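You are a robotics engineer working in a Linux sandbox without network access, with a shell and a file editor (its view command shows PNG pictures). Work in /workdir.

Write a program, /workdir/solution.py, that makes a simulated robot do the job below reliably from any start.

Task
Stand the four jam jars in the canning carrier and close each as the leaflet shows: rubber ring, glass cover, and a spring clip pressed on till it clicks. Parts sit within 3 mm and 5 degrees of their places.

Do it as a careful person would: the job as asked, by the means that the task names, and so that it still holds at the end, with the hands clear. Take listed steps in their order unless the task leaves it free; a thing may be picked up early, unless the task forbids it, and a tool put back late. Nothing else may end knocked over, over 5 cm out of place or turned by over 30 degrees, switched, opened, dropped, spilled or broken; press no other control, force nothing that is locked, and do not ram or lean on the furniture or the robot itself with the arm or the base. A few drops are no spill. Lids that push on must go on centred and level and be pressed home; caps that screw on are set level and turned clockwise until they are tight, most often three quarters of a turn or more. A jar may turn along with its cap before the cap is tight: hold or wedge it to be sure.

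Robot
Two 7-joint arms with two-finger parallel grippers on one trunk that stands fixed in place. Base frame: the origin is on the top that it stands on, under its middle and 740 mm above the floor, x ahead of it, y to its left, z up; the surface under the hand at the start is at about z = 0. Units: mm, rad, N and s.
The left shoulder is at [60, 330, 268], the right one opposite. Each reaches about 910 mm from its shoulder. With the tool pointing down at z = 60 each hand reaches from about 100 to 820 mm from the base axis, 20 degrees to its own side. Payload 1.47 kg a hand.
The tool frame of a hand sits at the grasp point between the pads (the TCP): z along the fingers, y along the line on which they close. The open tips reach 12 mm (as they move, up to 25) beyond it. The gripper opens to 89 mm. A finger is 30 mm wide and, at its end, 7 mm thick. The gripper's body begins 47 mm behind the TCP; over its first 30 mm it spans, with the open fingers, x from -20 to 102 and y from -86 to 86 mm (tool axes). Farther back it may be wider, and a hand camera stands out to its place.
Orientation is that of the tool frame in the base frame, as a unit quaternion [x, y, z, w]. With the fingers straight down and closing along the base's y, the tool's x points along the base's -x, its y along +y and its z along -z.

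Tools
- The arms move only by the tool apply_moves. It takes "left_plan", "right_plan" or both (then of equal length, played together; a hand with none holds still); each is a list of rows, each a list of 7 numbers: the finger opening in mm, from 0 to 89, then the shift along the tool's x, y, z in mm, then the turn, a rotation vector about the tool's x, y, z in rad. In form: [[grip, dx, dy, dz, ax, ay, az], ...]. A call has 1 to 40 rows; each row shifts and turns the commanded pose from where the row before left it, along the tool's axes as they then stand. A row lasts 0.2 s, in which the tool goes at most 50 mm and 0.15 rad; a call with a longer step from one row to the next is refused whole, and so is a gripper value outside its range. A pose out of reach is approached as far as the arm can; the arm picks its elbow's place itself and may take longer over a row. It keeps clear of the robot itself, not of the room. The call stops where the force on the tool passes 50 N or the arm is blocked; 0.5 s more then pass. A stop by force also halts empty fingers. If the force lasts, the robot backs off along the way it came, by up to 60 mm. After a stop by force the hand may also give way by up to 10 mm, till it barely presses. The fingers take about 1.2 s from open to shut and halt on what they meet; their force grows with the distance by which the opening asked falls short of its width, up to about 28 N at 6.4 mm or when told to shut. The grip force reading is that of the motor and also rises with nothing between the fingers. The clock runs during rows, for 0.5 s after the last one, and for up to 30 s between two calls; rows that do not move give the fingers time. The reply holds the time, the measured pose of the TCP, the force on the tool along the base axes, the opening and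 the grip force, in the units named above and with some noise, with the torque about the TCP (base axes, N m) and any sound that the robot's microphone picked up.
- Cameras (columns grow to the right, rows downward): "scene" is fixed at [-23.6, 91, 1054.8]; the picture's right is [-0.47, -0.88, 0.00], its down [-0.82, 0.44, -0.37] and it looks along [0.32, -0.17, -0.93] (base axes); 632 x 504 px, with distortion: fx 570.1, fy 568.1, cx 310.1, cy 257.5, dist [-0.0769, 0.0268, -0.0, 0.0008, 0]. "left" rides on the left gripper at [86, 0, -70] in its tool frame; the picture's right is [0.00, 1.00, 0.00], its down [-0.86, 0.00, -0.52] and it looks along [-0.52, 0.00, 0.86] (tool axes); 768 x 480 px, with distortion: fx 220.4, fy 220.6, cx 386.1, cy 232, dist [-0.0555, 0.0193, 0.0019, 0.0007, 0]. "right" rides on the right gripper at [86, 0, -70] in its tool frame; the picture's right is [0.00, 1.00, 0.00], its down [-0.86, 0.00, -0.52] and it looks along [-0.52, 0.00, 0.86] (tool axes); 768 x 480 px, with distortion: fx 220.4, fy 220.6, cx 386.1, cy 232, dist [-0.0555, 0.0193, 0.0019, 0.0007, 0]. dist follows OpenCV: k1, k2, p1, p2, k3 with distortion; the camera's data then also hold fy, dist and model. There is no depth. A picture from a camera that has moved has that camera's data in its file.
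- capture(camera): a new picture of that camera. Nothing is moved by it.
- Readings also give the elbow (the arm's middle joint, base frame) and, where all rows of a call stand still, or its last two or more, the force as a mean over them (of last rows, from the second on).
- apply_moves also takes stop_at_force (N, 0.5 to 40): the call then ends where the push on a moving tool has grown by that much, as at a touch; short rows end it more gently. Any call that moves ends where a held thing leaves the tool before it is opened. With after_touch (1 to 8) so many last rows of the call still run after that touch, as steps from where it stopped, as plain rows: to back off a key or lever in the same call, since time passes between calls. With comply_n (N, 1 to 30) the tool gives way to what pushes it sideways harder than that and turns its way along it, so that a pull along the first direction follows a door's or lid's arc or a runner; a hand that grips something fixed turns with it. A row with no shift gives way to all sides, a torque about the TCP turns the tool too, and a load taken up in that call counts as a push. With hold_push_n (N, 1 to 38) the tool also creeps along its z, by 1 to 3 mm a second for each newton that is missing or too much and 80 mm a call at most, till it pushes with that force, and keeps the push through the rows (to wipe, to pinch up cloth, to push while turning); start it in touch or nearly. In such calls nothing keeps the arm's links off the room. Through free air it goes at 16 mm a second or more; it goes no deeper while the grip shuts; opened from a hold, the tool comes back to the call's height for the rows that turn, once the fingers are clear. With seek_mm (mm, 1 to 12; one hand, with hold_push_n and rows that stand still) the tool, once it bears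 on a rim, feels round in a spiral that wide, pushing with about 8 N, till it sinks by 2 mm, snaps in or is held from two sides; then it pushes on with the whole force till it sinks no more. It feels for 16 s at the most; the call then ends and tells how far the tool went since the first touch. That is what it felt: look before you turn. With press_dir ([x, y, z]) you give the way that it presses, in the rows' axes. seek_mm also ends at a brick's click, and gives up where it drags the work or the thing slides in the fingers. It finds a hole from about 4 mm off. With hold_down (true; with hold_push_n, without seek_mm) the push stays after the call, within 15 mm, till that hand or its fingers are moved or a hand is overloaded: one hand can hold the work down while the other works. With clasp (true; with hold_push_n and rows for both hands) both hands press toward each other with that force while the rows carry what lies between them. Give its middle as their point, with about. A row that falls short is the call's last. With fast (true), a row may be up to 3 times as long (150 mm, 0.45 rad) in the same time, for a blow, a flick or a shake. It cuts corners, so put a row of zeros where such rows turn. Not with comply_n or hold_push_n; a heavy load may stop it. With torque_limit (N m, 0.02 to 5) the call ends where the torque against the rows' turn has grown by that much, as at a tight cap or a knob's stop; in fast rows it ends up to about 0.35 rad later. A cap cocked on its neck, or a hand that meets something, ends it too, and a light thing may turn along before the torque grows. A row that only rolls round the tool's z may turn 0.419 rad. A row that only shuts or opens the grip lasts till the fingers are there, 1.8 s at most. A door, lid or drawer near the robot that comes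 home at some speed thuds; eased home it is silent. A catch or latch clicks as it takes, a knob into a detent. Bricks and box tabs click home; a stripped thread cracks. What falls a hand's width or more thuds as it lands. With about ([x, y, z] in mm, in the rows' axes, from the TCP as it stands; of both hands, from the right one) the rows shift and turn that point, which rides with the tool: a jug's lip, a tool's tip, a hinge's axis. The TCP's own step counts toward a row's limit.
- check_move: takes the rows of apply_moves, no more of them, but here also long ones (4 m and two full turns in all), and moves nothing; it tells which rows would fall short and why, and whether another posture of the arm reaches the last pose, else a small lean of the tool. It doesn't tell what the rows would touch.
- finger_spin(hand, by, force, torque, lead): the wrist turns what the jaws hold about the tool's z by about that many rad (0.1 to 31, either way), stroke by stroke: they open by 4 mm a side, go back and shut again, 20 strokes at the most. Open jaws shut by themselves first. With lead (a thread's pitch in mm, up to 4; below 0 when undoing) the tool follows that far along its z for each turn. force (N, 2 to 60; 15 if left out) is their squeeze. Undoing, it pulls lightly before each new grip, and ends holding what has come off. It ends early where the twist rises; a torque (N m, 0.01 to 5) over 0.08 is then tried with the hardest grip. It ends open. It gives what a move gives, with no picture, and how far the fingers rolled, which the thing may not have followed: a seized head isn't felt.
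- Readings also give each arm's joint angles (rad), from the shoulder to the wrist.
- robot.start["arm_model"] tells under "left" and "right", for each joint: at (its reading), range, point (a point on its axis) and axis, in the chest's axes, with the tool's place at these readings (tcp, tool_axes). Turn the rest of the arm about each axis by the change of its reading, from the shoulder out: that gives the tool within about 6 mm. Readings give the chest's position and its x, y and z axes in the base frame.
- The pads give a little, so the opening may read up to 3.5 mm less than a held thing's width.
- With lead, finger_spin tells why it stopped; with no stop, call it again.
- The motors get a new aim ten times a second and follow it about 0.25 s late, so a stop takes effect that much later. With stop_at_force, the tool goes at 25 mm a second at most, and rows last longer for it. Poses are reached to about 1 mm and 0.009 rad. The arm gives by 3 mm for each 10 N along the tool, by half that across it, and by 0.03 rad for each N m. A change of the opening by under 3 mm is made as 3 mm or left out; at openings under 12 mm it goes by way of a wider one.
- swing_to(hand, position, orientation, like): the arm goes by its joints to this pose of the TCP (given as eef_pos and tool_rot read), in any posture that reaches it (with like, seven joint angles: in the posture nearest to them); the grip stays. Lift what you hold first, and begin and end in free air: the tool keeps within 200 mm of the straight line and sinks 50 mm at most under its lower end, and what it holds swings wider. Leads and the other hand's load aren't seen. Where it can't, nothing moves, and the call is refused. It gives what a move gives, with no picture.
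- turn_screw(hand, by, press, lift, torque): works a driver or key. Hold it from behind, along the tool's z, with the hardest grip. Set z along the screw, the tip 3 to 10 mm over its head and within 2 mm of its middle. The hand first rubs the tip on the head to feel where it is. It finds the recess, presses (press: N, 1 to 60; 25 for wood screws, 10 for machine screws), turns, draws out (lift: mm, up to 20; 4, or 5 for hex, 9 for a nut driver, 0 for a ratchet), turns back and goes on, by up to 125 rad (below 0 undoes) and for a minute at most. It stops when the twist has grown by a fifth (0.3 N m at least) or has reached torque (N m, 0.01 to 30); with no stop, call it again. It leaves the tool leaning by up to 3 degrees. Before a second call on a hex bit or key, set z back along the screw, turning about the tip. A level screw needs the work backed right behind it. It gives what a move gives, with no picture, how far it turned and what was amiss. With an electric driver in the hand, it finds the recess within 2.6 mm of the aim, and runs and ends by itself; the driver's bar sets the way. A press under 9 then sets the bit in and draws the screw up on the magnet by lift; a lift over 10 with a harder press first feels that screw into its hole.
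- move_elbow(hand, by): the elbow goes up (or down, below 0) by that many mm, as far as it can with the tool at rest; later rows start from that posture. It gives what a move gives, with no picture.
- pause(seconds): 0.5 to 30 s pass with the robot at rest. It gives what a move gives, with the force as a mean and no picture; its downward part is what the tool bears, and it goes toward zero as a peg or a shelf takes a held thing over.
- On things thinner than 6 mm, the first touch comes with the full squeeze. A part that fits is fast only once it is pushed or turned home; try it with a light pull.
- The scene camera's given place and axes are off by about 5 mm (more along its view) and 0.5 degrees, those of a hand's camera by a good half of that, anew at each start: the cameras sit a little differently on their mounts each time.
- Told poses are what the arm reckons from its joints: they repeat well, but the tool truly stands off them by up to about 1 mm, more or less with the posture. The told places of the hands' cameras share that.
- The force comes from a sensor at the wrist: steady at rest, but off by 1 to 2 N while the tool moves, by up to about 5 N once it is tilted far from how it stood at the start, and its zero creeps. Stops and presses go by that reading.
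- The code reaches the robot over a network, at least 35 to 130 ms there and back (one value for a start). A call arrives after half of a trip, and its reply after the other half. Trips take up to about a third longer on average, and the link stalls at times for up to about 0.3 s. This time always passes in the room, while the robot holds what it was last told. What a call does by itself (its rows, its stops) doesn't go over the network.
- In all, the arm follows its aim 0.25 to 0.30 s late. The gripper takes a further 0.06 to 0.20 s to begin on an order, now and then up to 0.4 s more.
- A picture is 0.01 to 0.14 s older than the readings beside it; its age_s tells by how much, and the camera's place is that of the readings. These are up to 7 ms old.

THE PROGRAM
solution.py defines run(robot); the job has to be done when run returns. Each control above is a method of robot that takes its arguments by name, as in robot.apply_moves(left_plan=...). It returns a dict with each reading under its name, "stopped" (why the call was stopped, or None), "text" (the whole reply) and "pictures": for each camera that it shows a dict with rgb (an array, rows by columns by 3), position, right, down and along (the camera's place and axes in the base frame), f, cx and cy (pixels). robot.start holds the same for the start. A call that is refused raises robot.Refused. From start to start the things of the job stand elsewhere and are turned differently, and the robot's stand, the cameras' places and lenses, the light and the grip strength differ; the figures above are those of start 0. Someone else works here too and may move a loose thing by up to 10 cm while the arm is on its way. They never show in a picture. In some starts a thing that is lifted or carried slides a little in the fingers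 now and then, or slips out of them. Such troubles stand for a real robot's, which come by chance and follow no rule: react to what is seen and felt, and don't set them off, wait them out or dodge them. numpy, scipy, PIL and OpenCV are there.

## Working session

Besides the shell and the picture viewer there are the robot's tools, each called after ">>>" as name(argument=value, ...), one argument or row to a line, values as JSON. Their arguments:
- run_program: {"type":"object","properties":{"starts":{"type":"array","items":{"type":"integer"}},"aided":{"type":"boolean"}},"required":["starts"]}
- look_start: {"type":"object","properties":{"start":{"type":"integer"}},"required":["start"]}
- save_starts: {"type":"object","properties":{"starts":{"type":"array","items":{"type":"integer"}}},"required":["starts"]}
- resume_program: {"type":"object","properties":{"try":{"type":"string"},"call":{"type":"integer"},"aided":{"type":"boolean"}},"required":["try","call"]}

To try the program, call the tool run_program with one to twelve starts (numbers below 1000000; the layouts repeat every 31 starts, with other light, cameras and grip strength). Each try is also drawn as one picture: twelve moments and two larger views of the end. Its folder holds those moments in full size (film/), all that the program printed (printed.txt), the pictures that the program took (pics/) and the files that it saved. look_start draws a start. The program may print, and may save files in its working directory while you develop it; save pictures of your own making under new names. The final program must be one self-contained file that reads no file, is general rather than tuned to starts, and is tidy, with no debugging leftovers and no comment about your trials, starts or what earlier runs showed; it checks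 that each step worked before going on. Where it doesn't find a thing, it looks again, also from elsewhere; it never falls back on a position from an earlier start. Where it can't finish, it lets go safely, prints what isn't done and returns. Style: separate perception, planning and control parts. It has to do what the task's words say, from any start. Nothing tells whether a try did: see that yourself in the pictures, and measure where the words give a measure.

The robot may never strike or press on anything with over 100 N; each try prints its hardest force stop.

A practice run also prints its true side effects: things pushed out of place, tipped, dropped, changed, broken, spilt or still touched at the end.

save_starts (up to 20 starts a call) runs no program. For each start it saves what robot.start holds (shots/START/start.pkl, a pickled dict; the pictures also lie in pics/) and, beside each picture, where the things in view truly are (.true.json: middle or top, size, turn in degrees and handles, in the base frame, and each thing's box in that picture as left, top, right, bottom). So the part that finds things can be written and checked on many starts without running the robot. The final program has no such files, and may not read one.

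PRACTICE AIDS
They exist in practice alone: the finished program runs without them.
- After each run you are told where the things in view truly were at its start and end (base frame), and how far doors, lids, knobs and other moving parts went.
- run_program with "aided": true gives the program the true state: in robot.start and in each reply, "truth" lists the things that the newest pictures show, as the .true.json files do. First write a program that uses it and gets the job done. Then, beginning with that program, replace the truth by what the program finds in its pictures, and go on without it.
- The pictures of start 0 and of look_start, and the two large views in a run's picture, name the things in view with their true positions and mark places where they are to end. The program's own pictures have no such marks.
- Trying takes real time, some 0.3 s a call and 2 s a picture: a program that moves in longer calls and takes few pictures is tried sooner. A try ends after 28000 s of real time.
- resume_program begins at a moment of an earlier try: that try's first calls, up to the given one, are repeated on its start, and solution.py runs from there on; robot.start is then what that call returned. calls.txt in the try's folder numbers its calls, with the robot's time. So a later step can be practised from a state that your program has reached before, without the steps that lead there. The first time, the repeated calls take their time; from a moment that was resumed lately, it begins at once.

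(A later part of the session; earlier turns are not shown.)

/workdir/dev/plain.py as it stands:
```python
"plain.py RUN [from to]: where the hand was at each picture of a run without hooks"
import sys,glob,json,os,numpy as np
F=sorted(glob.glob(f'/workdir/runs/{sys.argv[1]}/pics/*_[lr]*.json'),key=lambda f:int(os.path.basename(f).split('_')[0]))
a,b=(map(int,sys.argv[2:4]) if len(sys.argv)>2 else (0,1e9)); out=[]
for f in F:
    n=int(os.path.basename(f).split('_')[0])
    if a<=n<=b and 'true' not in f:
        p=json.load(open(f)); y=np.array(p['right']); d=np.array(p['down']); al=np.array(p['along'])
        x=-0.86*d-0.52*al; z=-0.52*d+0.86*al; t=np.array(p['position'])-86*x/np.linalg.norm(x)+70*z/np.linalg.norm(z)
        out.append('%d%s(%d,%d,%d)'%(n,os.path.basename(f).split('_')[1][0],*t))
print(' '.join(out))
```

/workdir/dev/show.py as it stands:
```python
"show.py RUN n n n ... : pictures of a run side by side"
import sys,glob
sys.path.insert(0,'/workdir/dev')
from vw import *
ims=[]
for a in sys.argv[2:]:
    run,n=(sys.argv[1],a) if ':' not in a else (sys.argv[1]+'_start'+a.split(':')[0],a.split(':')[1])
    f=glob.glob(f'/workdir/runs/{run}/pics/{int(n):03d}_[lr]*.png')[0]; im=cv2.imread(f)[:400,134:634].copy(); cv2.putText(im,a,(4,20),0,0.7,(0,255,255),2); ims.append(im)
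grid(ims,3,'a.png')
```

View /workdir/view/a.png

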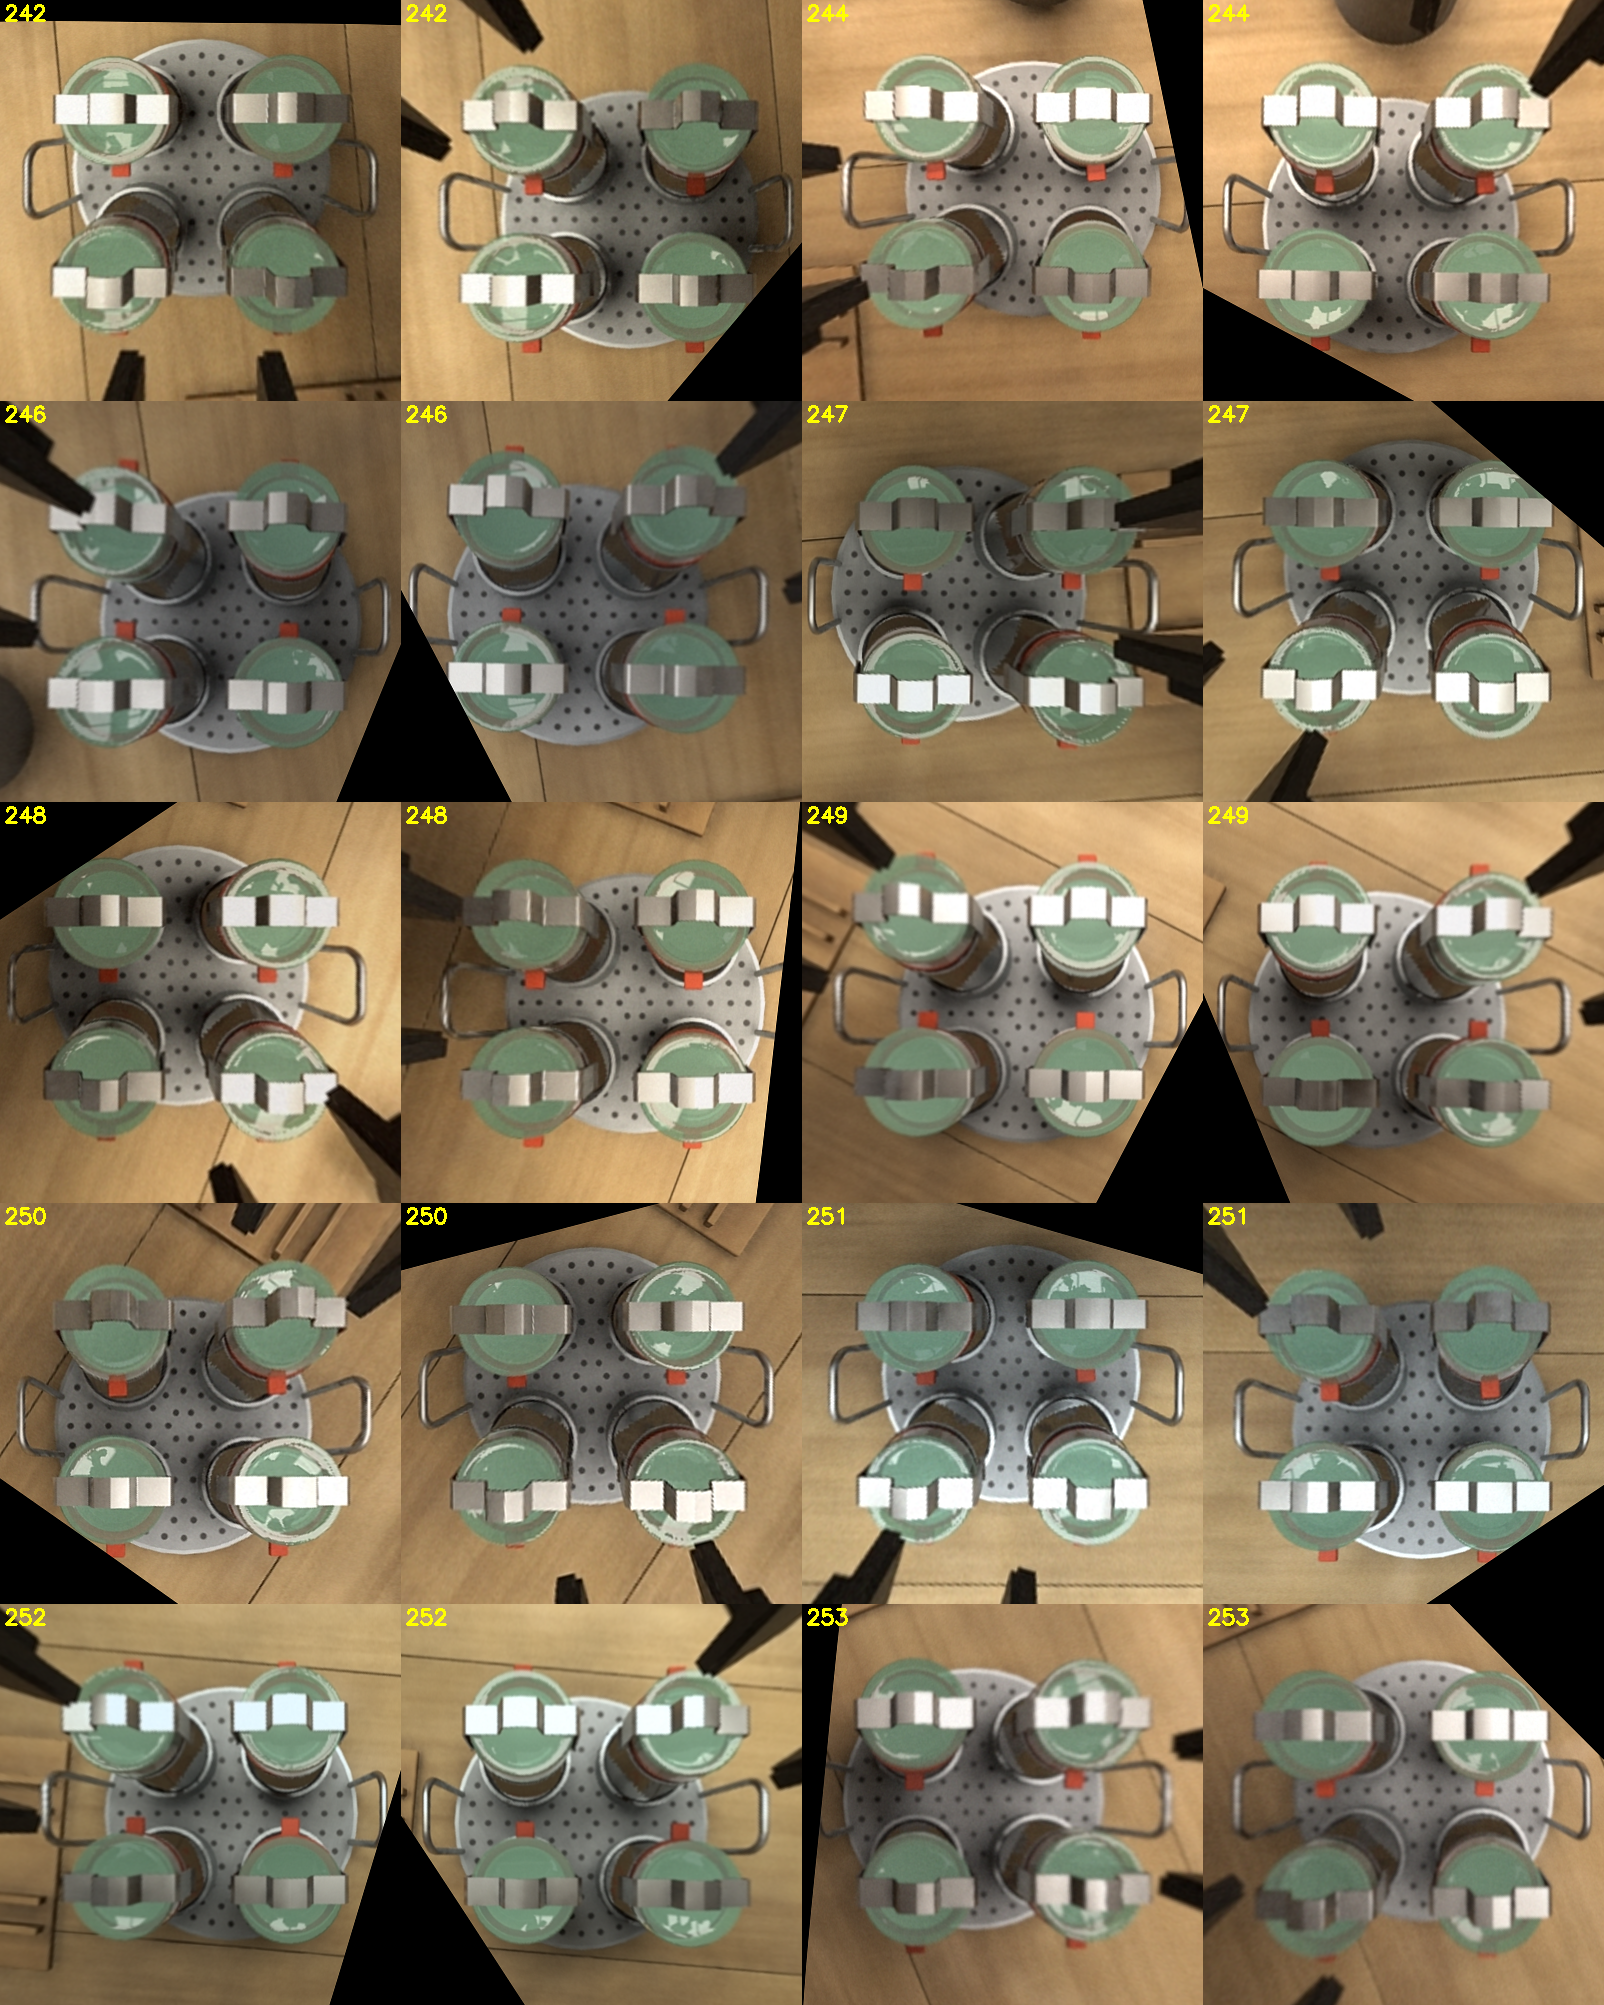

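```bash
cd /workdir; cat src/g_job.py
```

```text
# ======================================================================================
# The job
# ======================================================================================

# Where the left hand goes to look over the bench (x, y, z, turn); the right hand mirrors it.
OVERVIEW = [(380, 90, 330, 175), (380, 290, 330, -150), (380, 290, 330, -90),
            (340, 300, 330, -35), (410, 190, 330, 15), (360, 60, 330, 30)]
CLOSER_LOOKS = [(220, 120, 220, -20), (330, 30, 220, -60), (520, 60, 220, 140), (600, 200, 220, -170),
                (520, 330, 220, -120), (430, 560, 220, -100), (260, 620, 220, -50), (260, 620, 220, 20)]
MOST_MOVES, MOST_TROUBLES, MOST_LOOKS, MOST_RESCUES = 48, 16, 5, 4  # for each kind of part
FARTHEST_FALL = 200
# How far a part may seem to sit from its place, in mm and degrees. A cover that is felt to be home is centred by the
# jar's neck, more exactly than glass can be measured.
GOOD_FIT, FAIR_FIT = {JAR: (2.2, 3.5), RING: (1.7, 3.5), COVER: (4.0, 5.0)}, (3.0, 5.0)


class Job:
    def __init__(self, robot):
        self.world = World()
        self.planner = Planner(robot.start, self.world)
        self.arms = {hand: Arm(robot, hand, self.planner) for hand in HANDS}
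        self.misses = []  # spots at which a part was looked for in vain
        self.losses = []  # spots at which a part may have left the hand, since all were last accounted for
        self.corrections = 0

    def arm(self, hand):
        """Gets the other arm out of the way, so that this one can work."""
        if self.planner.working != hand:
            self.park(other(hand))
            self.planner.working = hand
        return self.arms[hand]

    def park(self, hand):
        arm = self.arms[hand]
        try:
            arm.travel(*self.planner.parking[hand])
        except Trouble:
            arm.rise(80)
            arm.travel(*self.planner.parking[hand])
        self.planner.rest(hand, arm.posture)

    def hands_in_turn(self):
        return sorted(HANDS, key=lambda hand: hand != self.planner.working)

    # ---- getting to know the bench

    def survey(self, stations):
        views = []
        for hand in self.hands_in_turn():
            arm, side = self.arm(hand), 1 if hand == "left" else -1
            arm.fingers(88)
            for x, y, z, turn in stations:
                poses = [shift(x + more, side * y, z) @ spin(side * turn) @ DOWNWARD for more in (0, 50, -50)]
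                views.append(arm.look_from(np.array(poses)))
        return [view.past(self.world.load()) for view in views if view]

    def calibrate_cameras(self, carrier):
        """Calibrates both cameras on the carrier, which stands near the given pose; tells whether that worked."""
        self.world.carrier = Thing(CARRIER, carrier)
        for hand in self.hands_in_turn():
            for height, turns in ((160, (100, 0, -100)), (130, (-50, 50, 150))):
                pose = calibrate(self.arm(hand).look_around(carrier[:2, 3], height, turns), carrier)
                if pose is not None:
                    carrier = self.world.carrier.pose = pose
                    break
            else:
                return False
        return True

    def get_bearings(self):
        for stations in (OVERVIEW, OVERVIEW + CLOSER_LOOKS, OVERVIEW):
            views = self.survey(stations)
            learn_bench_colour(views)
            self.world.room = find_backdrop(views) or self.world.room
            carrier = spot_carrier(views)
            if carrier is not None and self.calibrate_cameras(carrier):
                self.world.room = find_backdrop(views) or self.world.room
                if not self.find_loose_parts(views):
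                    self.find_loose_parts(views + self.survey(CLOSER_LOOKS))
                return
        raise Trouble("the carrier was not found")

    def take_stock(self, views):
        """Finds all loose parts anew; a missing one is looked for in the carrier, then from other places."""
        for _ in range(MOST_RESCUES):
            if self.find_loose_parts(views, FARTHEST_FALL):
                return
            kind = self.world.step()
            fallen = self.world.unseen(kind) and self.find_fallen(kind, self.world.carrier.middle)
            if not (fallen and self.rescue(fallen)):
                break
            views = self.survey(OVERVIEW)
        self.find_loose_parts(views + self.survey(CLOSER_LOOKS))

    def is_new(self, part):
        """Whether a part that seems to be there has not been gone for in vain before; a single miss may be chance."""
        return sum(np.linalg.norm(part.middle - spot) < 20 for spot in self.misses) < 2

    def find_loose_parts(self, views, farthest=np.inf):
        """Looks for parts up to a distance from where things have been seen; tells whether all are accounted for."""
        world, chart = self.world, Chart(views, *BENCH)
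        world.loose = [part for part in world.loose if part.stack is not None]
        for kind in STEPS:
            world.on_bench += [thing.middle for thing in world.things()]
            if world.unseen(kind):
                self.gather(chart, kind, farthest)
            if kind is RING and not world.rack:
                world.rack = [Thing(RACK, part.pose @ shift(z=-RACK_TOP)) for part in world.loose
                              if part.kind is RING and part.pose[2, 3] > RACK_TOP / 2]
        world.on_bench += [thing.middle for thing in world.things()]
        return not any(map(world.unseen, STEPS))

    def gather(self, chart, kind, farthest):
        """Notes the loose parts of one kind; where the chart leaves a doubt, a hand goes and looks."""
        world, looked_at = self.world, []

        def is_plausible(part):
            taken = looked_at + [known.middle for known in world.loose if known.kind.name == kind.name]
            return (self.is_new(part) and self.planner.is_free(part) and world.remoteness(part.middle) < farthest
                    and all(np.linalg.norm(part.middle - spot) > 40 for spot in taken))

        for part, sure in find_parts(chart, kind.name, is_plausible, lambda part: world.remoteness(part.middle)):
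            spot = part.middle
            if sure or (self.examine(self.arm(self.planner.hand_for(spot)), part) and is_plausible(part)):
                world.loose.append(part)
            else:
                looked_at.append(spot)
            if not world.unseen(kind) or len(looked_at) == MOST_LOOKS:
                return

    def examine(self, arm, part, views=()):
        """Looks at a part from several sides, and notes how it lies; tells whether it is there at all."""
        views = [*views, *arm.look_around(part.middle, part.pose[2, 3] + part.kind.top + 120, (70, 0, -70))]
        found = identify(views, part) if views else None
        if found:
            (part.kind, part.pose), part.examined = found, True
        else:
            self.misses += [part.middle] * (2 if views else 1)
        return bool(found)

    # ---- taking a part

    def sight(self, arm, part, expected, again=False):
        """Measures a part that the hand is going for; one that lies otherwise than expected calls for a new plan."""
        view = arm.look()
        pose = (refine if again and part.examined else measure)([view], part.kind, expected)
        if pose is None or (apart(pose, expected) > 4.5 and not part.examined):
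            arm.rise(np.clip(140 - arm.aim[2, 3], 0, 80))
            if not part.examined and self.examine(arm, part, [view]):
                raise Replan(f"a {part.kind.name} is not quite where it was seen")
            self.misses += [part.middle] * part.examined
            raise Trouble(f"a {part.kind.name} is not where it was seen")
        if part.kind is COVER and is_upturned(view, pose):
            part.kind, part.pose = UPTURNED_COVER, pose
            raise Replan("a cover lies upside down")
        return pose

    def pick(self, arm, visit, grip):
        part, pose = visit.target, visit.pose
        arm.fingers(grip.opening)
        arm.travel(visit.hover, visit.posture)
        if part.stack is None:  # a part in the carrier has just been measured from several sides
            pose = self.sight(arm, part, pose)
            arm.descend(shift(z=part.kind.top - grip.floor + 6) @ pose @ grip.hold)
            pose = self.sight(arm, part, pose, again=True)
        over_ring = 2 * (part.kind is COVER and part.stack is not None)
        arm.descend(shift(z=over_ring) @ pose @ grip.hold)
        view = arm.look()
        part.pose = refine([view], part.kind, pose, reach=2, turn=3)
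        # The pads centre the part and square it up between them; along them it stays where it is.
        x, _, z, _ = (inv(view.tool) @ part.pose @ grip.hold)[:, 3]
        if not arm.grasp(part.kind, grip, grip.hold @ shift(-x, 0, -z)):
            self.misses.append(part.middle)
            raise Trouble(f"the fingers missed a {part.kind.name}")
        self.world.loose.remove(part)
        arm.rise(part.kind.hover)
        self.check_hold(arm)

    def check_hold(self, arm):
        """Notes how the part sits in the hand, and gives the view past it."""
        view = arm.look()
        pose = measure_in_hand(view, arm.kind, view.tool @ inv(arm.hold))
        if pose is not None:
            arm.hold = inv(pose) @ view.tool
        return view.past(placed_balls(view.tool @ inv(arm.hold), arm.kind.bulk))

    # ---- putting it down

    def sight_seat(self, views, place):
        """Measures the carrier and what the part is to go on, and gives the part's place as seen from here."""
        past_load = [view.past(self.world.load()) for view in views]
        for thing, seeing in zip([self.world.carrier, *place.stack[-1:]], (past_load, views)):
            pose = measure(seeing, thing.kind, thing.pose, 5, 3)
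            if pose is None:
                if thing in place.stack:
                    place.stack.pop()
                raise Trouble(f"the {thing.kind.name} is not where it was seen")
            thing.pose = pose
        return self.world.seat(place.stack, place.kind).pose

    def put_in_place(self, arm, visit, grip):
        place, kind, views = visit.target, arm.kind, []
        turn = inv(place.pose) @ visit.pose
        for height in (kind.rim + 13, kind.rim + 8):
            views.append(self.check_hold(arm))
            seat = self.sight_seat(views, place)
            arm.descend(shift(z=height) @ seat @ turn @ arm.hold)
        if not arm.feel_home(seat @ turn @ arm.hold):
            raise Trouble(f"a {kind.name} did not go home in its place")
        arm.release(grip.opening, kind.hover)
        if kind is CLIP:
            place.stack.append(Thing(kind, seat, stack=place.stack))
        else:
            self.inspect(arm, replace(place, pose=seat))

    def sits_well(self, views, pose, place):
        """Whether a part is as it should be in its place. A ring is judged by the neck that shows in it."""
        kind, (distance, angle) = place.kind, misfit(pose, place.pose)
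        if kind is RING:
            distance = max(off_neck(views, pose), distance - 0.5 if len(views) == 1 else 0)
        limits = GOOD_FIT[kind] if self.corrections < 4 else np.maximum(GOOD_FIT[kind], FAIR_FIT)
        return np.less((distance, angle), limits).all()

    def inspect(self, arm, place):
        """Measures a part that has been let go in its place; one that sits badly is noted as still loose."""
        kind, views = place.kind, [arm.look()]
        for turns in ((), (70, -70)):
            views += arm.look_around(place.middle, 190, turns)
            pose = measure(views, kind, place.pose, reach=8, turn=15)
            if pose is not None and self.sits_well(views, pose, place):
                place.stack.append(Thing(kind, pose, stack=place.stack))
                return
        if pose is None:
            raise Trouble(f"a {kind.name} is not in its place")
        self.note_misplaced(place, pose, views)

    def note_misplaced(self, place, pose, views):
        self.world.loose.append(replace(place, pose=measure_perched(views, pose) if place.kind is RING else pose))
        self.corrections += 1

    def put_on_bench(self, arm, visit, grip):
        kind = visit.target.kind
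        self.check_hold(arm)
        goal = visit.pose @ grip.let_go @ arm.hold
        arm.descend(shift(z=7) @ goal)
        arm.set_down(goal, grip.beyond)
        arm.release(grip.opening, kind.hover)
        self.world.loose.append(replace(visit.target, pose=refine([arm.look()], kind, visit.pose), cost=0))

    # ---- getting out of trouble

    def free_hand(self, move):
        """Gets the working hand clear; tells whether it held a part and could put that down on the bench."""
        arm = self.arms[self.planner.working]
        if arm.kind:
            try:
                visit = self.planner.way_back(move)
                arm.rise(np.clip(max(move.pick.hover[2, 3], move.place.hover[2, 3]) - arm.aim[2, 3], 0, arm.kind.hover))
                arm.travel(visit.hover, visit.posture)
                self.put_on_bench(arm, visit, replace(move.grip, let_go=np.eye(4)))
                return True
            except Trouble:
                arm.put_down_here()
        arm.release(max(arm.opening, move.grip.opening), np.clip(150 - arm.aim[2, 3], 0, 110))
        return False

    def check_carrier(self, arm, overview):
        """Measures the carrier anew, also if it has been moved."""
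        for guess in (self.world.carrier.pose, spot_carrier(overview)):
            if guess is not None:
                guess = shift(*guess[:3, 3]) @ spin(heading(self.world.carrier.pose))
                views = arm.look_around(guess[:2, 3], 190, (70, -70))
                pose = locate_carrier([view.past(self.world.load()) for view in views], guess)
                if pose is not None:
                    self.world.move_carrier(pose)
                    return

    def search_places(self, arm, kind):
        """Looks whether a part has got to one of the open places; unless it surely sits well, it is put there anew."""
        self.world.loose = [part for part in self.world.loose if part.stack is None]
        for place in self.world.open_places(kind):
            views = arm.look_around(place.middle, 190, (-70, 0, 70))
            pose = find_in_place(views, place)
            if pose is None:
                continue
            if kind is RING and self.sits_well(views, pose, place):
                place.stack.append(Thing(kind, pose, stack=place.stack))
            elif kind is RING or self.is_new(place):  # a ring, by its colour, is never a false find
                self.note_misplaced(place, pose, views)

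    def find_fallen(self, kind, spot):
        """A part of this kind that has fallen among the things round a spot, or None."""
        arm, frame = self.arm(self.planner.hand_for(spot)), shift(*spot) @ spin(heading(self.world.carrier.pose))
        views = [view.past(self.world.load()) for side in range(0, 360, 90) if kind in WIRES
                 for view in arm.look_around((frame @ spin(side) @ shift(55))[:2, 3], 175, (70, -70))]
        return find_stray(views, kind, self.world, spot, np.vstack([POLE, self.planner.keep_out])) if views else None

    def rescue(self, part):
        """Tries to get a part that no usual grip can take on to the open bench; tells whether there was a way."""
        kind, pose, move = part.kind, part.pose, self.planner.rescue(part)
        if move is None:
            return False
        arm, grip, opening = self.arm(move.hand), move.grip, move.grip.opening
        with contextlib.suppress(Trouble):
            arm.fingers(opening)
            arm.travel(move.pick.hover, move.pick.posture)
            for tool in (move.pick.hover @ shift(z=-35), pose @ grip.hold @ shift(z=-35), pose @ grip.hold):
                arm.descend(tool)
            if arm.grasp(kind, grip, grip.hold) and not arm.feel_way(move.pick.hover, touch=10):
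                arm.travel(move.place.hover, move.place.posture)
                opening = max(opening, 50)
        arm.put_down_here()
        self.planner.shun(move.hand, move.pick.hover)
        self.planner.pinched.append(grip.width)
        self.losses.append(arm.pose[:2, 3])
        arm.release(opening, 0)
        arm.glide(arm.aim @ shift(z=-35))
        arm.rise(max(0, 150 - arm.aim[2, 3]))
        return True

    def search_losses(self, kind):
        """A part that has not turned up again may lean on something near where it was lost."""
        for spot in self.losses[:-5:-1] if self.world.unseen(kind) else ():
            fallen = self.find_fallen(kind, spot)
            if fallen and self.rescue(fallen):
                return

    def dislodge(self, kind):
        """Rescues the parts for which there is no move; one that is out of reach altogether may be no part at all."""
        for part in [part for part in self.world.loose if part.kind.name == kind.name]:
            self.world.loose.remove(part)
            if not (kind in PINCHES and self.rescue(Thing(kind, part.pose @ AS_IT_STANDS.get(part.kind, np.eye(4))))):
                self.misses += [part.middle] * 2

    def recover(self, move):
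        """Looks at everything anew; at the carrier too if the hand had got as far as that."""
        hand = self.arms[self.planner.working].pose
        put_back = self.free_hand(move)
        views = self.survey(OVERVIEW)
        if apart(hand, self.world.carrier.pose) < 150:
            kind = self.world.step()
            self.check_carrier(self.arm(move.hand), views)
            if not put_back or kind.name != move.pick.target.kind.name:
                self.search_places(self.arm(move.hand), kind)
        self.take_stock(views)
        self.losses = self.losses + [hand[:2, 3]] if any(map(self.world.unseen, STEPS)) else []

    # ---- the steps

    def next_move(self, kind):
        move = None if any(self.world.stacks) else self.planner.early_move()
        for attempt in range(6):
            if attempt > 1:
                self.search_losses(kind)
                self.dislodge(kind)
            if attempt:
                self.planner.shunned.clear()
                self.take_stock(self.survey(OVERVIEW))
            move = move or self.planner.next_move(*self.world.work_for(kind))
            if move:
                return move
        raise Trouble(f"no {kind.name} was found that can be brought to its place")

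    def carry_out(self, move):
        arm = self.arm(move.hand)
        if not self.planner.can_carry(move):
            raise Replan("there is no free way for the part")
        self.pick(arm, move.pick, move.grip)
        arm.travel(move.place.hover, move.place.posture)
        put = self.put_on_bench if move.place.target.stack is None else self.put_in_place
        put(arm, move.place, move.grip)
        self.planner.shunned.clear()
        self.planner.pinched.clear()

    def fill(self, kind):
        """Puts a part of this kind in each of the four places; an earlier part that has come off is put back first."""
        troubles, self.misses, self.corrections = 0, [], 0
        for _ in range(MOST_MOVES):
            move = self.next_move(self.world.step())
            try:
                self.carry_out(move)
            except Replan:
                self.free_hand(move)
            except Trouble as trouble:
                print(f"Looking again, because {trouble}.")
                troubles += 1
                self.recover(move)
                if troubles == MOST_TROUBLES:
                    raise
            if not self.world.missing(kind):
                return
        raise Trouble(f"the {kind.name}s took too many moves")

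    def true_up(self):
        """Pressing on the clips may have jolted a ring round; its jar is then turned half of that back, by its clip."""
        world = self.world
        views = self.arm(self.planner.working).look_around(world.carrier.middle, 175, (100, 30, -30, -100))
        for stack in world.stacks:
            _, ring, _, clip = stack
            place = world.seat(stack, RING).pose
            askew = wrap(heading(measure_tab(views, ring.pose)) - heading(place))
            move = abs(askew) > FAIR_FIT[1] - 2 and cheapest(self.planner.moves([clip], [clip]))
            if move:
                arm = self.arm(move.hand)
                arm.fingers(move.grip.opening)
                arm.travel(move.pick.hover, move.pick.posture)
                arm.descend(shift(z=0.5) @ move.pick.pose @ move.grip.hold)
                arm.fingers(move.grip.width - 5)
                arm.glide(arm.aim @ spin(np.clip(askew / 2, -3.5, 3.5)))
                arm.release(move.grip.opening, CLIP.hover)

    def work(self):
        self.get_bearings()
        for kind in STEPS:
            if kind is RING:
                self.planner.choose_tab_turn()
            self.fill(kind)
        self.true_up()

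    def withdraw(self):
        try:
            self.park(self.planner.working)
        except Trouble:
            self.arms[self.planner.working].rise(60)


def run(robot):
    job = Job(robot)
    try:
        job.work()
    except Trouble as trouble:
        missing = ", ".join(f"{job.world.missing(kind)} of the {kind.name}s"
                            for kind in STEPS if job.world.missing(kind))
        print(f"Not done, because {trouble}. Not in place: {missing or 'nothing'}.")
    job.withdraw()
```

```bash
cd /workdir; cat src/f_control.py; cat src/d5_things.py; cat dev/off.py
```

```text
# ======================================================================================
# Control
# ======================================================================================

# Along the tool's x and y. Looking down at a slant, the camera tends to see a place a little too far along x.
NUDGES = [(x - 0.5, y) for x, y in ((0, 0), (-1.2, 0), (1.4, 0), (-0.5, 1.2), (-0.5, -1.2), (0.7, 1.2), (0.7, -1.2),
                                    (-2.6, 0), (2.8, 0))]
SIDEWAYS_GIVE = 0.15  # of the arm, in mm for each N
TOUCH = 0.8  # the least force that the arm at rest feels for sure, in N


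class Trouble(Exception):
    """A step did not go as planned; it may be tried again after a fresh look."""


class Replan(Trouble):
    """A move cannot be made as planned, but nothing on the bench has gone astray."""


class Arm:
    """The motions and readings of one arm."""

    def __init__(self, robot, hand, planner):
        self.robot, self.hand, self.planner, self.chain = robot, hand, planner, planner.chains[hand]
        self.reading = robot.start
        self.aim, self.opening = self.pose, min(self.width, 88.0)  # what arm and fingers were last told
        self.station = self.pose  # where the last swing was to go
        self.kind = self.hold = self.span = None  # what the hand holds, how, and how wide that is
        self.nudges = {}  # for each kind of part, the nudge that took the last one home
        self.clicked = False  # whether a click has been heard since the part was taken
        self.camera = HandCamera(robot.start["pictures"][hand], self.pose)

    def _read(self, name):
        return np.array(self.reading[f"{self.hand}_{name}"], float)

    @property
    def pose(self):
        return rigid(self._read("eef_pos"), Rotation.from_quat(self._read("tool_rot")))

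    @property
    def posture(self):
        return self._read("joint angles")

    @property
    def width(self):
        return float(self._read("grip_width"))

    @property
    def force(self):
        return self._read("contact_force")

    def _take(self, reading):
        """Takes in the reply to a move, and tells whether the move was stopped."""
        self.reading, stop = reading, reading["stopped"] or ""
        self.clicked |= any(sound in str(reading.get("heard")) for sound in ("snap", "click"))
        if stop:
            self.aim = self.pose
        if self.kind and ("left the tool" in stop or self.width < self.span - 6.5):
            name, self.kind, self.hold = self.kind.name, None, None
            raise Trouble(f"a {name} slipped out of the fingers")
        return bool(stop)

    def _play(self, rows, **options):
        return any(self._take(self.robot.apply_moves(**{f"{self.hand}_plan": rows[first:first + 40]}, **options))
                   for first in range(0, len(rows), 40))

    def glide(self, goal, step=25.0, touch=None):
        """Goes straight to the goal, or until the push grows by touch; tells whether it was stopped."""
        way = inv(self.aim) @ goal
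        turn = Rotation.from_matrix(way[:3, :3]).as_rotvec()
        count = int(max(np.linalg.norm(way[:3, 3]) / step, np.linalg.norm(turn) / 0.1)) + 1
        rows = [[self.opening, *Rotation.from_rotvec(-turn * row / count).apply(way[:3, 3] / count).tolist(),
                 *(turn / count).tolist()] for row in range(count)]
        self.aim = goal
        return self._play(rows, **({"stop_at_force": touch} if touch else {}))

    def feel_way(self, goal, touch=4):
        """Goes up or down to the goal; tells whether it met something, as it has if it stops twice at one height."""
        last = np.inf
        while self.glide(goal, 5, touch):
            left = abs(self.pose[2, 3] - goal[2, 3])
            if left > last - 1:
                return True
            last = left
        return False

    def descend(self, goal):
        """Goes down to a goal that should be in free air."""
        if self.feel_way(goal) and self.pose[2, 3] > goal[2, 3] + 2.5:
            raise Trouble("the hand met something on its way down")
        if np.linalg.norm(self.pose[:3, 3] - goal[:3, 3]) > 4.5:
            self.aim = self.pose
            self.planner.shun(self.hand, self.station)
            raise Replan("the arm fell short of its goal")

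    def set_down(self, goal, beyond=0, firmly=2.5):
        """Lowers a part bit by bit until it stands, or a little past the goal; gives how far over the goal it is.

        Where the part meets a slope, the hand gives way to the side.
        """
        rest, height, aside = self.force, self.aim[2, 3] - goal[2, 3], np.zeros(2)
        while self.pose[2, 3] > goal[2, 3] - beyond and height > -beyond - 4:
            *sideways, load = self.force - rest
            on_slope = np.hypot(*sideways) > max(TOUCH, load / 2)
            if load > firmly + 3 * on_slope:
                break
            aside += 2 * SIDEWAYS_GIVE * on_slope * np.array(sideways)
            height -= 1.5 if load < TOUCH else 0.3 if on_slope else 0.7
            if self.glide(shift(*aside, height) @ goal):
                raise Trouble("the hand met something on its way down")
        return self.pose[2, 3] - goal[2, 3]

    def put_down_here(self):
        """As a last resort, lowers what is held on to whatever lies under it."""
        with contextlib.suppress(Trouble):
            if self.kind:
                self.feel_way(shift(z=-self.aim[2, 3]) @ self.aim)

    def feel_home(self, goal):
        """Puts the held part on its place, and tries a little to each side until it is home; tells whether it is."""
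        kind = self.kind
        for x, y in sorted(NUDGES, key=lambda nudge: nudge != self.nudges.get(kind)):
            nudged = beside(goal, x, y)
            self.glide(shift(z=kind.rim + 3) @ nudged)
            if kind is RING:
                home = self.hook_on(nudged @ inv(self.hold))
            else:
                home = self.set_down(nudged, beyond=3) < kind.home and (kind is not CLIP or self.press())
            if home:
                self.nudges[kind] = x, y
                return True
            self.glide(shift(z=kind.rim + 3) @ nudged)
        return False

    def hook_on(self, seat):
        """Dips a ring's far side behind the jar's neck and draws it back till it touches there, which centres it.

        Then lowers its tab, and tells whether the ring has come down all round.
        """
        def give_way(ring):
            nonlocal seat
            self.glide(seat @ ring @ self.hold)
            push = self.force - rest
            if np.hypot(*push[:2]) > TOUCH:
                seat = shift(*1.5 * SIDEWAYS_GIVE * push[:2]) @ seat
            return push @ seat[:3, :3]

        self.glide(seat @ dipped(3.5, RING.rim + 2) @ self.hold)
        self.settle()
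        rest = self.force
        height = 2 + self.set_down(seat @ dipped(3.5, 1) @ self.hold, firmly=TOUCH)
        for lead in np.arange(3.5, -2, -0.75):
            if give_way(dipped(lead, height))[0] > TOUCH:
                break
        return (all(give_way(dipped(lead, height, dip))[2] < 2 * TOUCH for dip in range(12, -1, -2))
                and self.set_down(seat @ shift(lead) @ self.hold) < RING.home)

    def press(self):
        """Pushes straight down, bit by bit, as hard as it may; then eases off, and tells whether a click was heard."""
        start, spot, rest = self.aim, self.pose[:2, 3], self.force - (0, 0, 2.5)
        depth, push, aside = 0, np.zeros(3), np.zeros(2)
        while not self.clicked and depth < 36 and push[2] < 46:
            step = 2 if push[2] < 40 else 0.7
            aside *= (depth + 2 + step) / (depth + 2)
            depth += step
            if self.glide(shift(*aside, -depth) @ start):
                break
            # Under load the arm bends away sideways, the more the harder it pushes; the aim makes up for that.
            push = self.force - rest
            aside += 0.8 * (spot - self.pose[:2, 3] + SIDEWAYS_GIVE * push[:2])
        self.glide(shift(z=self.pose[2, 3] - start[2, 3]) @ start, step=3)
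        self.settle()
        return self.clicked

    def rise(self, height):
        self.glide(shift(z=height) @ self.aim, step=15)

    def settle(self):
        self._play([[self.opening, 0, 0, 0, 0, 0, 0]] * 2)

    def fingers(self, opening):
        self.opening = float(opening)
        self.settle()

    def grasp(self, kind, grip, hold):
        """Shuts the fingers; tells whether they hold something as wide as the part."""
        self.fingers(max(0, grip.width - 12))
        if abs(self.width - grip.width) < 3.5:
            self.kind, self.hold, self.span, self.clicked = kind, hold, self.width, False
        return self.kind is not None

    def release(self, opening, rise):
        self.kind = self.hold = None
        self.fingers(opening)
        self.rise(rise)

    def _swing(self, pose, posture, splits=2):
        """One swing; one that the arm turns down is tried in halves."""
        try:
            reading = self.robot.swing_to(hand=self.hand, position=pose[:3, 3].tolist(), like=posture.tolist(),
                                          orientation=Rotation.from_matrix(pose[:3, :3]).as_quat().tolist())
        except self.robot.Refused as refusal:
            if not splits:
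                raise Replan(f"the arm refused a swing ({refusal})") from refusal
            halfway = (self.posture + posture) / 2
            self._swing(self.chain.forward(halfway[None])[0][0], halfway, splits - 1)
            self._swing(pose, posture, splits - 1)
        else:
            self.aim = pose
            if self._take(reading):
                raise Trouble("the arm was stopped in a swing")

    def travel(self, pose, posture):
        """Swings to a pose along a free way."""
        self.station = pose
        route = self.planner.route(self.hand, self.posture, posture, self.width, self.kind, self.hold)
        try:
            if route is None:
                raise Replan("there is no free way for the arm")
            stations = np.vstack([np.linspace(a, b, int(np.abs(b - a)[:4].max() / 1.1) + 2)[1:]
                                  for a, b in zip(route, route[1:])])
            for tool, station in zip([*self.chain.forward(stations)[0][:-1], pose], stations):
                self._swing(tool, station)
        except Trouble:
            self.planner.shun(self.hand, pose)
            raise
        self.settle()

    def look_from(self, poses):
        """The view from one of the poses, or None if the hand can get to none of them."""
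        viewpoint = self.planner.viewpoint(self.hand, poses, self.width)
        if viewpoint is None:
            return None
        try:
            self.travel(*viewpoint)
        except Trouble:
            return None
        return self.look()

    def look_around(self, spot, height, turns):
        """Views of a spot from near by."""
        views = (self.look_from(self.planner.vantages(self.hand, spot, height, turn)) for turn in turns)
        return [view for view in views if view]

    def look(self):
        picture = self.robot.capture(camera=self.hand)["pictures"][self.hand]
        return View(picture, self.camera, self.planner.robot_balls(self.hand, self.posture, self.pose, self.width))


# ---- putting the two together: things, found and measured

BENCH = (-110, -920), (920, 920)  # the corners of what the arms can reach
LEAST_FIT = {CARRIER: 0.08, JAR: 0.27, LYING_JAR: 0.24, RING: 0.3, COVER: 0.16, UPTURNED_COVER: 0.16,
             CLIP: 0.25, LYING_CLIP: 0.11, UPTURNED_CLIP: 0.25}
CLEAR_FIT = {JAR: 0.3, LYING_JAR: 0.28, RING: 0.35, COVER: 0.18, UPTURNED_COVER: 0.18,
             CLIP: 0.31, LYING_CLIP: 0.14, UPTURNED_CLIP: 0.31}  # when seen from several sides
# What tells a part in its place from what lies under it: spots on it, a colour, a percentile and its least value.
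SIGNS = {
    JAR: (np.vstack([circle(6, 70, 8), circle(13, 70, 16)]), (1, -2, 1), 75, 0.33),
    RING: (circle(24.3, 2, 24), ORANGE, 50, 0.3),
    COVER: (np.vstack([circle(6, 12, 8), circle(13, 12, 16)]), GREEN, 75, 0.18),
    CLIP: (np.array([(x, y, 27.3 if abs(y) > 9 else 37) for x in (-3, 0, 3) for y in (-18, -15, -3, 0, 3, 15, 18)]),
           (1, -2, 1), 25, 0.03),
}


def outline_at(kind, pose):
    return (SEATED_OUTLINES if pose[2, 3] > kind.seat - 1 > 0 else OUTLINES)[kind]


def measure(views, kind, guess, reach=12, turn=20):
    """The pose of a part that stands near the guess, or None."""
    pose, score = fit(views, outline_at(kind, guess), guess, (reach, reach, 0, 0, 0, turn * (kind.turns != ANY_TURN)))
    return pose if score > LEAST_FIT[kind] else None


def refine(views, kind, pose, **leeway):
    """The pose of a part as measured anew; the old one if the views show too little."""
    measured = measure(views, kind, pose, **leeway)
    return pose if measured is None else measured


def fit_astray(views, kind, guess):
    """The pose and fit of a part that may also lie on something or lean, if that fits clearly better."""
    outline, turn = outline_at(kind, guess), 20 * (kind.turns != ANY_TURN)
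    best, best_score = fit(views, outline, guess, (15, 15, 0, 0, 0, turn))
    raised, _ = fit(views, outline, shift(z=3) @ best, (10, 10, 14, 0, 0, turn / 2))
    for tip in (0, 18):
        pose, score = fit(views, outline, raised, (3, 3, 3, tip, tip, turn / 4))
        if score > 1.15 * best_score and pose[2, 3] > -1.5:
            best, best_score = pose, score
    return best, best_score


def identify(views, part):
    """The kind and the pose of what lies about where a part was seen, whichever way up it is; or None."""
    guesses = [(part.kind, part.pose)]
    if part.stack is None:
        chart = Chart(views, part.middle - 70, part.middle + 70)
        guesses += [(kind, turned_aright(views, kind, pose)) for kind, base, mark in MARKS
                    if kind.name == part.kind.name for pose, _ in chart.find(mark, 1, base)]
    guesses += [(kind, pose @ spin(180)) for kind, pose in guesses if kind is LYING_JAR]
    fits = sorted(((kind, *fit_astray(views, kind, guess)) for kind, guess in guesses), key=lambda found: -found[2])
    return next(((kind, turn_to_mouth(views, pose) if kind is LYING_JAR else pose)
                 for kind, pose, score in fits if score > CLEAR_FIT[kind]), None)


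def nearest_views(views, pose, count=3):
    seeing = [view for view in views if view.sees(pose[None, :3, 3] + (0, 0, 10))[0]]
    return sorted(seeing, key=lambda view: np.linalg.norm(view.pose[:3, 3] - pose[:3, 3]))[:count]


def turn_to_tab(views, pose):
    """The pose of a ring, spun so that its tab points to -x."""
    turns = np.arange(0, 360, 3)
    tab = np.array([(x, y, 2) for x in (-30, -32, -34) for y in (-3, 0, 3)], float)
    spots = carry(np.array([pose @ spin(turn) for turn in turns]), tab)
    redness = sum((lookup(view.log, view.project(spots)) @ np.float32(RING_MARK.colour)).mean(1) for view in views)
    return pose @ spin(turns[np.argmax(redness)])


def turn_to_mouth(views, pose):
    """The pose of a lying jar, turned so that its mouth points to +x; the jam tapers toward that end."""
    jam = carry(JAR_LAID, np.vstack([circle(24.2, 3.8), circle(24.2, 61), circle(14, 70)]))
    options = [pose @ spin(turn) @ shift(x) for turn in (0, 180) for x in range(-6, 7)]
    scores = np.zeros(len(options))
    for view in (view for view in views if view.sees(carry(pose, jam)).all()):
        hue = blur((view.log - view.camera.bench_colour) @ np.float32(JAM), 0.7)
        body = view.silhouette(carry(pose, jam)) > 0.5
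        likeness = np.clip(hue / np.median(hue[body]), 0, 1) - 0.4
        scores += [(likeness * view.silhouette(carry(option, jam))).sum() / body.sum() for option in options]
    return options[scores.argmax()] if scores.any() else pose


def turned_aright(views, kind, pose):
    """The pose of a mark, turned as the part lies if the mark does not tell that well."""
    if kind is LYING_JAR:
        return fit(views, OUTLINES[kind], pose, (8, 8, 0, 0, 0, 45))[0]
    return turn_to_tab(views, pose) if kind is RING else pose


def measure_perched(views, ring):
    """The pose of a ring that has been measured as lying level on its jar, but may lean with one side on the neck."""
    outline = SEATED_OUTLINES[RING]
    guess, _ = max((fit(views, outline, ring @ spin(side) @ dipped(0, 0, 11) @ spin(-side), (5, 5, 0, 0, 0, 0))
                    for side in range(0, 360, 60)), key=lambda found: found[1])
    leaning, score = fit(views, outline, turn_to_tab(views, guess), (3, 3, 3, 8, 8, 8))
    _, level_score = fit(views, outline, ring, (3, 3, 3, 0, 0, 8))
    return leaning if score > 1.04 * level_score and leaning[2, 2] < np.cos(np.radians(8)) else ring


def off_neck(views, ring):
    """How far a ring on a jar lies off the middle of the jar's mouth."""
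    return apart(ring, fit(views, JAR_MOUTH, shift(*ring[:2, 3], JAR.seat), (5, 5, 0, 0, 0, 0))[0])


def measure_tab(views, ring):
    """The pose of a ring under its cover, where little but its tab is left to go by."""
    return fit(views, SEATED_OUTLINES[RING], ring, (2, 2, 0, 0, 0, 12))[0]


def find_parts(chart, name, is_plausible, remoteness):
    """Yields what looks like loose parts of one name, the likeliest first, and whether each is beyond doubt."""
    found = [(contrast / mark.least, Thing(kind, pose), mark) for kind, base, mark in MARKS if kind.name == name
             for pose, contrast in chart.find(mark, 20, base)]
    doubtful = []
    for contrast, part, mark in sorted(found, key=lambda item: -item[0]):
        views = nearest_views(chart.views, part.pose)
        if views and is_plausible(part):
            guess = turn_to_tab(views, part.pose) if part.kind is RING else part.pose
            turn = 20 * (part.kind.turns != ANY_TURN)
            part.pose, score = fit(views, OUTLINES[part.kind], guess, (12, 12, 0, 0, 0, turn))
            if score > mark.sure and all(np.linalg.norm(part.middle - rival.middle) > 40 for _, rival in doubtful):
                yield part, True
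            else:
                doubtful.append((contrast * min(1.5, score / LEAST_FIT[part.kind]) / (400 + remoteness(part)), part))
    yield from ((part, False) for _, part in sorted(doubtful, key=lambda item: -item[0]) if is_plausible(part))


def find_in_place(views, place):
    """The pose of a part that is at a place in the carrier or near it, or None."""
    guess = turn_to_tab(views, place.pose) if place.kind is RING else place.pose
    pose = measure(views, place.kind, guess)
    if pose is None:
        return None
    spots, colour, percentile, least = SIGNS[place.kind]
    spots = carry(pose, spots)
    colours = [lookup(view.log, view.project(spots))[view.sees(spots)] - view.camera.bench_colour for view in views]
    return pose if np.percentile(np.vstack(colours + [np.zeros(3)]) @ colour, percentile) > least else None


def is_upturned(view, cover):
    """Whether a cover on the bench shows its recess, whose far wall looks browner than its rim and its floor."""
    x, y, _ = carry(inv(cover), view.pose[None, :3, 3])[0]
    facing = cover @ spin(np.degrees(np.arctan2(y, x)))

    def blueness(radius, z):
        return lookup(view.log, view.project(carry(facing, circle(radius, z)[28:45]))) @ np.float32([-1, 0, 1])

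    wall = np.min([blueness(21.3, z) for z in (9, 10, 11)], 0)
    return np.median(np.minimum(blueness(22.5, 12), blueness(12, 8)) - wall) > 0.055


def spot_carrier(views):
    """Where the carrier roughly stands, or None."""
    found = Chart(views, *BENCH).find(CARRIER_MARK, 1)
    return found[0][0] if found else None


def locate_carrier(views, guess):
    """The pose of the carrier within a finger's width of the guess, however it is turned, or None."""
    options = [fit(views, OUTLINES[CARRIER], holes @ spin(turn), (2, 2, 0, 0, 0, 2))
               for holes in (search_carrier(view, guess, 22, range(-30, 30)) for view in views)
               for turn in (0, 60, -60)]
    pose, score = max(options, key=lambda option: option[1], default=(None, 0))
    return pose if score > LEAST_FIT[CARRIER] else None


def measure_in_hand(view, kind, guess):
    """The pose of a held part, or None. Only a clearly better fit is taken as a sign that it slid or tipped."""
    if kind is JAR and (inv(guess) @ view.pose)[2, 3] < JAR.top + 15:  # seen edge-on, its mouth tells too little
        return None
    closing = np.abs(view.tool[:3, 1] @ guess[:3, :3]) > 0.7
    best, best_score = fit([view], OUTLINES[kind], guess, (2, 2, 2, 0, 0, 0))
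    for slide, tip in ((10, 0), (7, 15)):
        pose, score = fit([view], OUTLINES[kind], guess, np.r_[np.where(closing, 2, slide), tip * closing])
        if score > 1.2 * best_score:
            best, best_score = pose, score
    return best if best_score > LEAST_FIT[kind] else None
exec(open('/workdir/dev/env.py').read())
import json
class Plain:
    "views of a run without hooks"
    def __init__(s,run,cal,carrier):
        s.run=run; s.F={}
        for f in glob.glob(f'/workdir/runs/{run}/pics/*_[lr]*.png'):
            n=int(os.path.basename(f).split('_')[0]); s.F[n if n else os.path.basename(f)[4:-4]]=f
        s.cam={}
        for h in HANDS:
            p=s.pic(h); y,d,al=(np.array(p[k]) for k in ('right','down','along'))
            a=np.arctan2(0.52,0.86); x=-np.cos(a)*d-np.sin(a)*al; z=-np.sin(a)*d+np.cos(a)*al
            tool=rigid(np.array(p['position'])-86*x+70*z,Rotation.from_matrix(np.c_[x,y,z]))
            s.cam[h]=HandCamera(p,tool)
        first=sorted(k for k in s.F if isinstance(k,int))[:12]
        learn_bench_colour([s.V(n) for n in first])
        s.carrier=shift(*carrier[:2])@spin(carrier[2])
        for ns in cal:
            c=calibrate([s.V(n) for n in ns],s.carrier); print('cal',None if c is None else (c[:2,3],round(heading(c),1)))
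            if c is not None: s.carrier=c
    def pic(s,n):
        f=s.F[n]; p=json.load(open(f[:-3]+'json')); p['rgb']=cv2.imread(f)[...,::-1]; return p
    def V(s,n,width=88):
        p=s.pic(n); cam=s.cam['left' if 'left' in s.F[n] else 'right']
        v=View(p,cam,placed_balls(told_pose(p)@inv(cam.mount),hand_balls(width))); v.bgr=p['rgb'][...,::-1].copy(); return v
def say(p): return None if p is None else '(%.1f %.1f %.1f | %.1f tilt %.1f)'%(*p[:3,3],heading(p),np.degrees(np.arccos(min(1,p[2,2]))))
CARRIERS={206:(271,-209,5),207:(271,-4,-18),208:(165,-156,169),209:(167,156,92),210:(223,49,93),211:(269,-35,-5),212:(253,141,147),213:(190,-19,86),214:(331,41,-179),215:(210,52,-9),216:(239,-79,-95),217:(243,-74,-159)}
def plain(run,carrier):
    r=Plain(run,[],carrier); r.N=sorted(k for k in r.F if isinstance(k,int)); r.T={}
    for n in r.N:
        p=json.load(open(r.F[n][:-3]+'json')); r.T[n]=told_pose(p)@inv(r.cam['left' if 'left' in r.F[n] else 'right'].mount)
    for h in HANDS:
        ns=[n for n in r.N[:26] if h in r.F[n] and abs(r.T[n][2,3]-160)<3][:3]
        c=calibrate([r.V(n) for n in ns],r.carrier)
        if c is not None: r.carrier=c
    return r
```

```bash
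cd /workdir; cat runs/042_start245/printed.txt | head -30; echo; cat runs/042_start243/printed.txt; python3 dev/plain.py 042_start245 690 860 | head -70; grep -n -i "click" runs/042_start245/calls.txt | head
```

```text
Looking again, because a clip slipped out of the fingers.
Looking again, because the fingers missed a clip.
Looking again, because the fingers missed a clip.
Looking again, because a clip slipped out of the fingers.
Looking again, because a clip slipped out of the fingers.
Looking again, because a clip slipped out of the fingers.
Looking again, because a clip slipped out of the fingers.
Looking again, because a clip slipped out of the fingers.
Looking again, because a clip slipped out of the fingers.
Looking again, because a clip slipped out of the fingers.
Looking again, because a clip slipped out of the fingers.
Looking again, because a clip slipped out of the fingers.
Looking again, because a clip slipped out of the fingers.
Looking again, because a clip slipped out of the fingers.
Looking again, because a clip slipped out of the fingers.
Looking again, because a clip slipped out of the fingers.
Not done, because a clip slipped out of the fingers. Not in place: 3 of the clips.

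Not done, because no jar was found that can be brought to its place. Not in place: 1 of the jars, 4 of the rings, 4 of the covers, 4 of the clips.
695r(477,-82,87) 700r(462,-91,90) 703r(462,-91,43) 705r(462,-91,25) 708r(462,-91,90) 713r(538,-240,103) 722r(537,-239,107) 726r(517,-240,128) 728r(516,-240,68) 730r(516,-241,53) 733r(516,-241,128) 736r(288,-2,190) 738r(287,-7,158) 767r(378,-90,329) 770r(379,-290,329) 773r(378,-290,329) 776r(339,-300,329) 779r(409,-190,329) 782r(359,-60,329) 789l(379,90,331) 792l(380,290,331) 795l(380,290,331) 798l(340,300,331) 801l(410,190,331) 804l(360,60,331) 809r(354,1,189) 812r(286,51,189) 815r(329,96,189) 818r(345,47,190) 821r(397,45,189) 824r(332,15,189) 827r(343,-34,189) 831r(393,-42,189) 834r(245,7,189) 837r(262,-39,189) 840r(313,-39,189) 848l(363,0,117) 855l(379,90,330) 858l(379,289,331)
```

```bash
cd /workdir; sed -n 695,770p runs/042_start245/calls.txt | cut -c1-260; python3 dev/show.py 042_start245 700 708 713 722 736 738 809 812 821 
```

```text
695 928.4 s apply_moves
696 929.2 s apply_moves
697 930.0 s apply_moves
698 930.9 s apply_moves
699 931.8 s apply_moves
700 932.6 s apply_moves
701 933.4 s apply_moves
702 934.2 s apply_moves
703 935.0 s apply_moves
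704 935.8 s apply_moves
705 936.6 s apply_moves
706 937.5 s apply_moves
707 938.3 s apply_moves
708 939.1 s apply_moves
709 939.9 s apply_moves
710 940.7 s apply_moves
711 941.5 s apply_moves
712 942.6 s apply_moves
713 944.2 s apply_moves
714 945.2 s apply_moves
715 947.0 s apply_moves
716 950.0 s swing_to
717 951.0 s apply_moves
718 951.1 s capture
719 952.8 s swing_to
720 953.8 s apply_moves
721 953.9 s capture
722 955.9 s swing_to
723 956.9 s apply_moves
724 957.0 s capture
725 959.0 s swing_to
726 960.0 s apply_moves
727 960.1 s capture
728 962.2 s swing_to
729 963.2 s apply_moves
730 963.3 s capture
731 964.9 s swing_to
732 965.9 s apply_moves
733 966.0 s capture
734 967.9 s swing_to
735 968.9 s apply_moves
736 970.3 s apply_moves
737 975.1 s swing_to
738 976.1 s apply_moves
739 976.2 s capture
740 977.9 s swing_to
741 978.9 s apply_moves
742 979.0 s capture
743 981.0 s swing_to
744 982.0 s apply_moves
745 982.1 s capture
746 984.0 s swing_to
747 985.1 s apply_moves
748 985.1 s capture
749 987.3 s swing_to
750 988.3 s apply_moves
751 988.4 s capture
752 990.0 s swing_to
753 991.0 s apply_moves
754 991.1 s capture
755 993.2 s swing_to
756 994.2 s apply_moves
757 998.9 s swing_to
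758 999.9 s apply_moves
759 1000.0 s capture
760 1003.8 s swing_to
761 1004.8 s apply_moves
762 1004.9 s capture
763 1006.6 s swing_to
764 1007.6 s apply_moves
765 1007.7 s capture
766 1010.2 s swing_to
767 1011.2 s apply_moves
768 1011.3 s capture
769 1013.6 s swing_to
770 1014.6 s apply_moves
```

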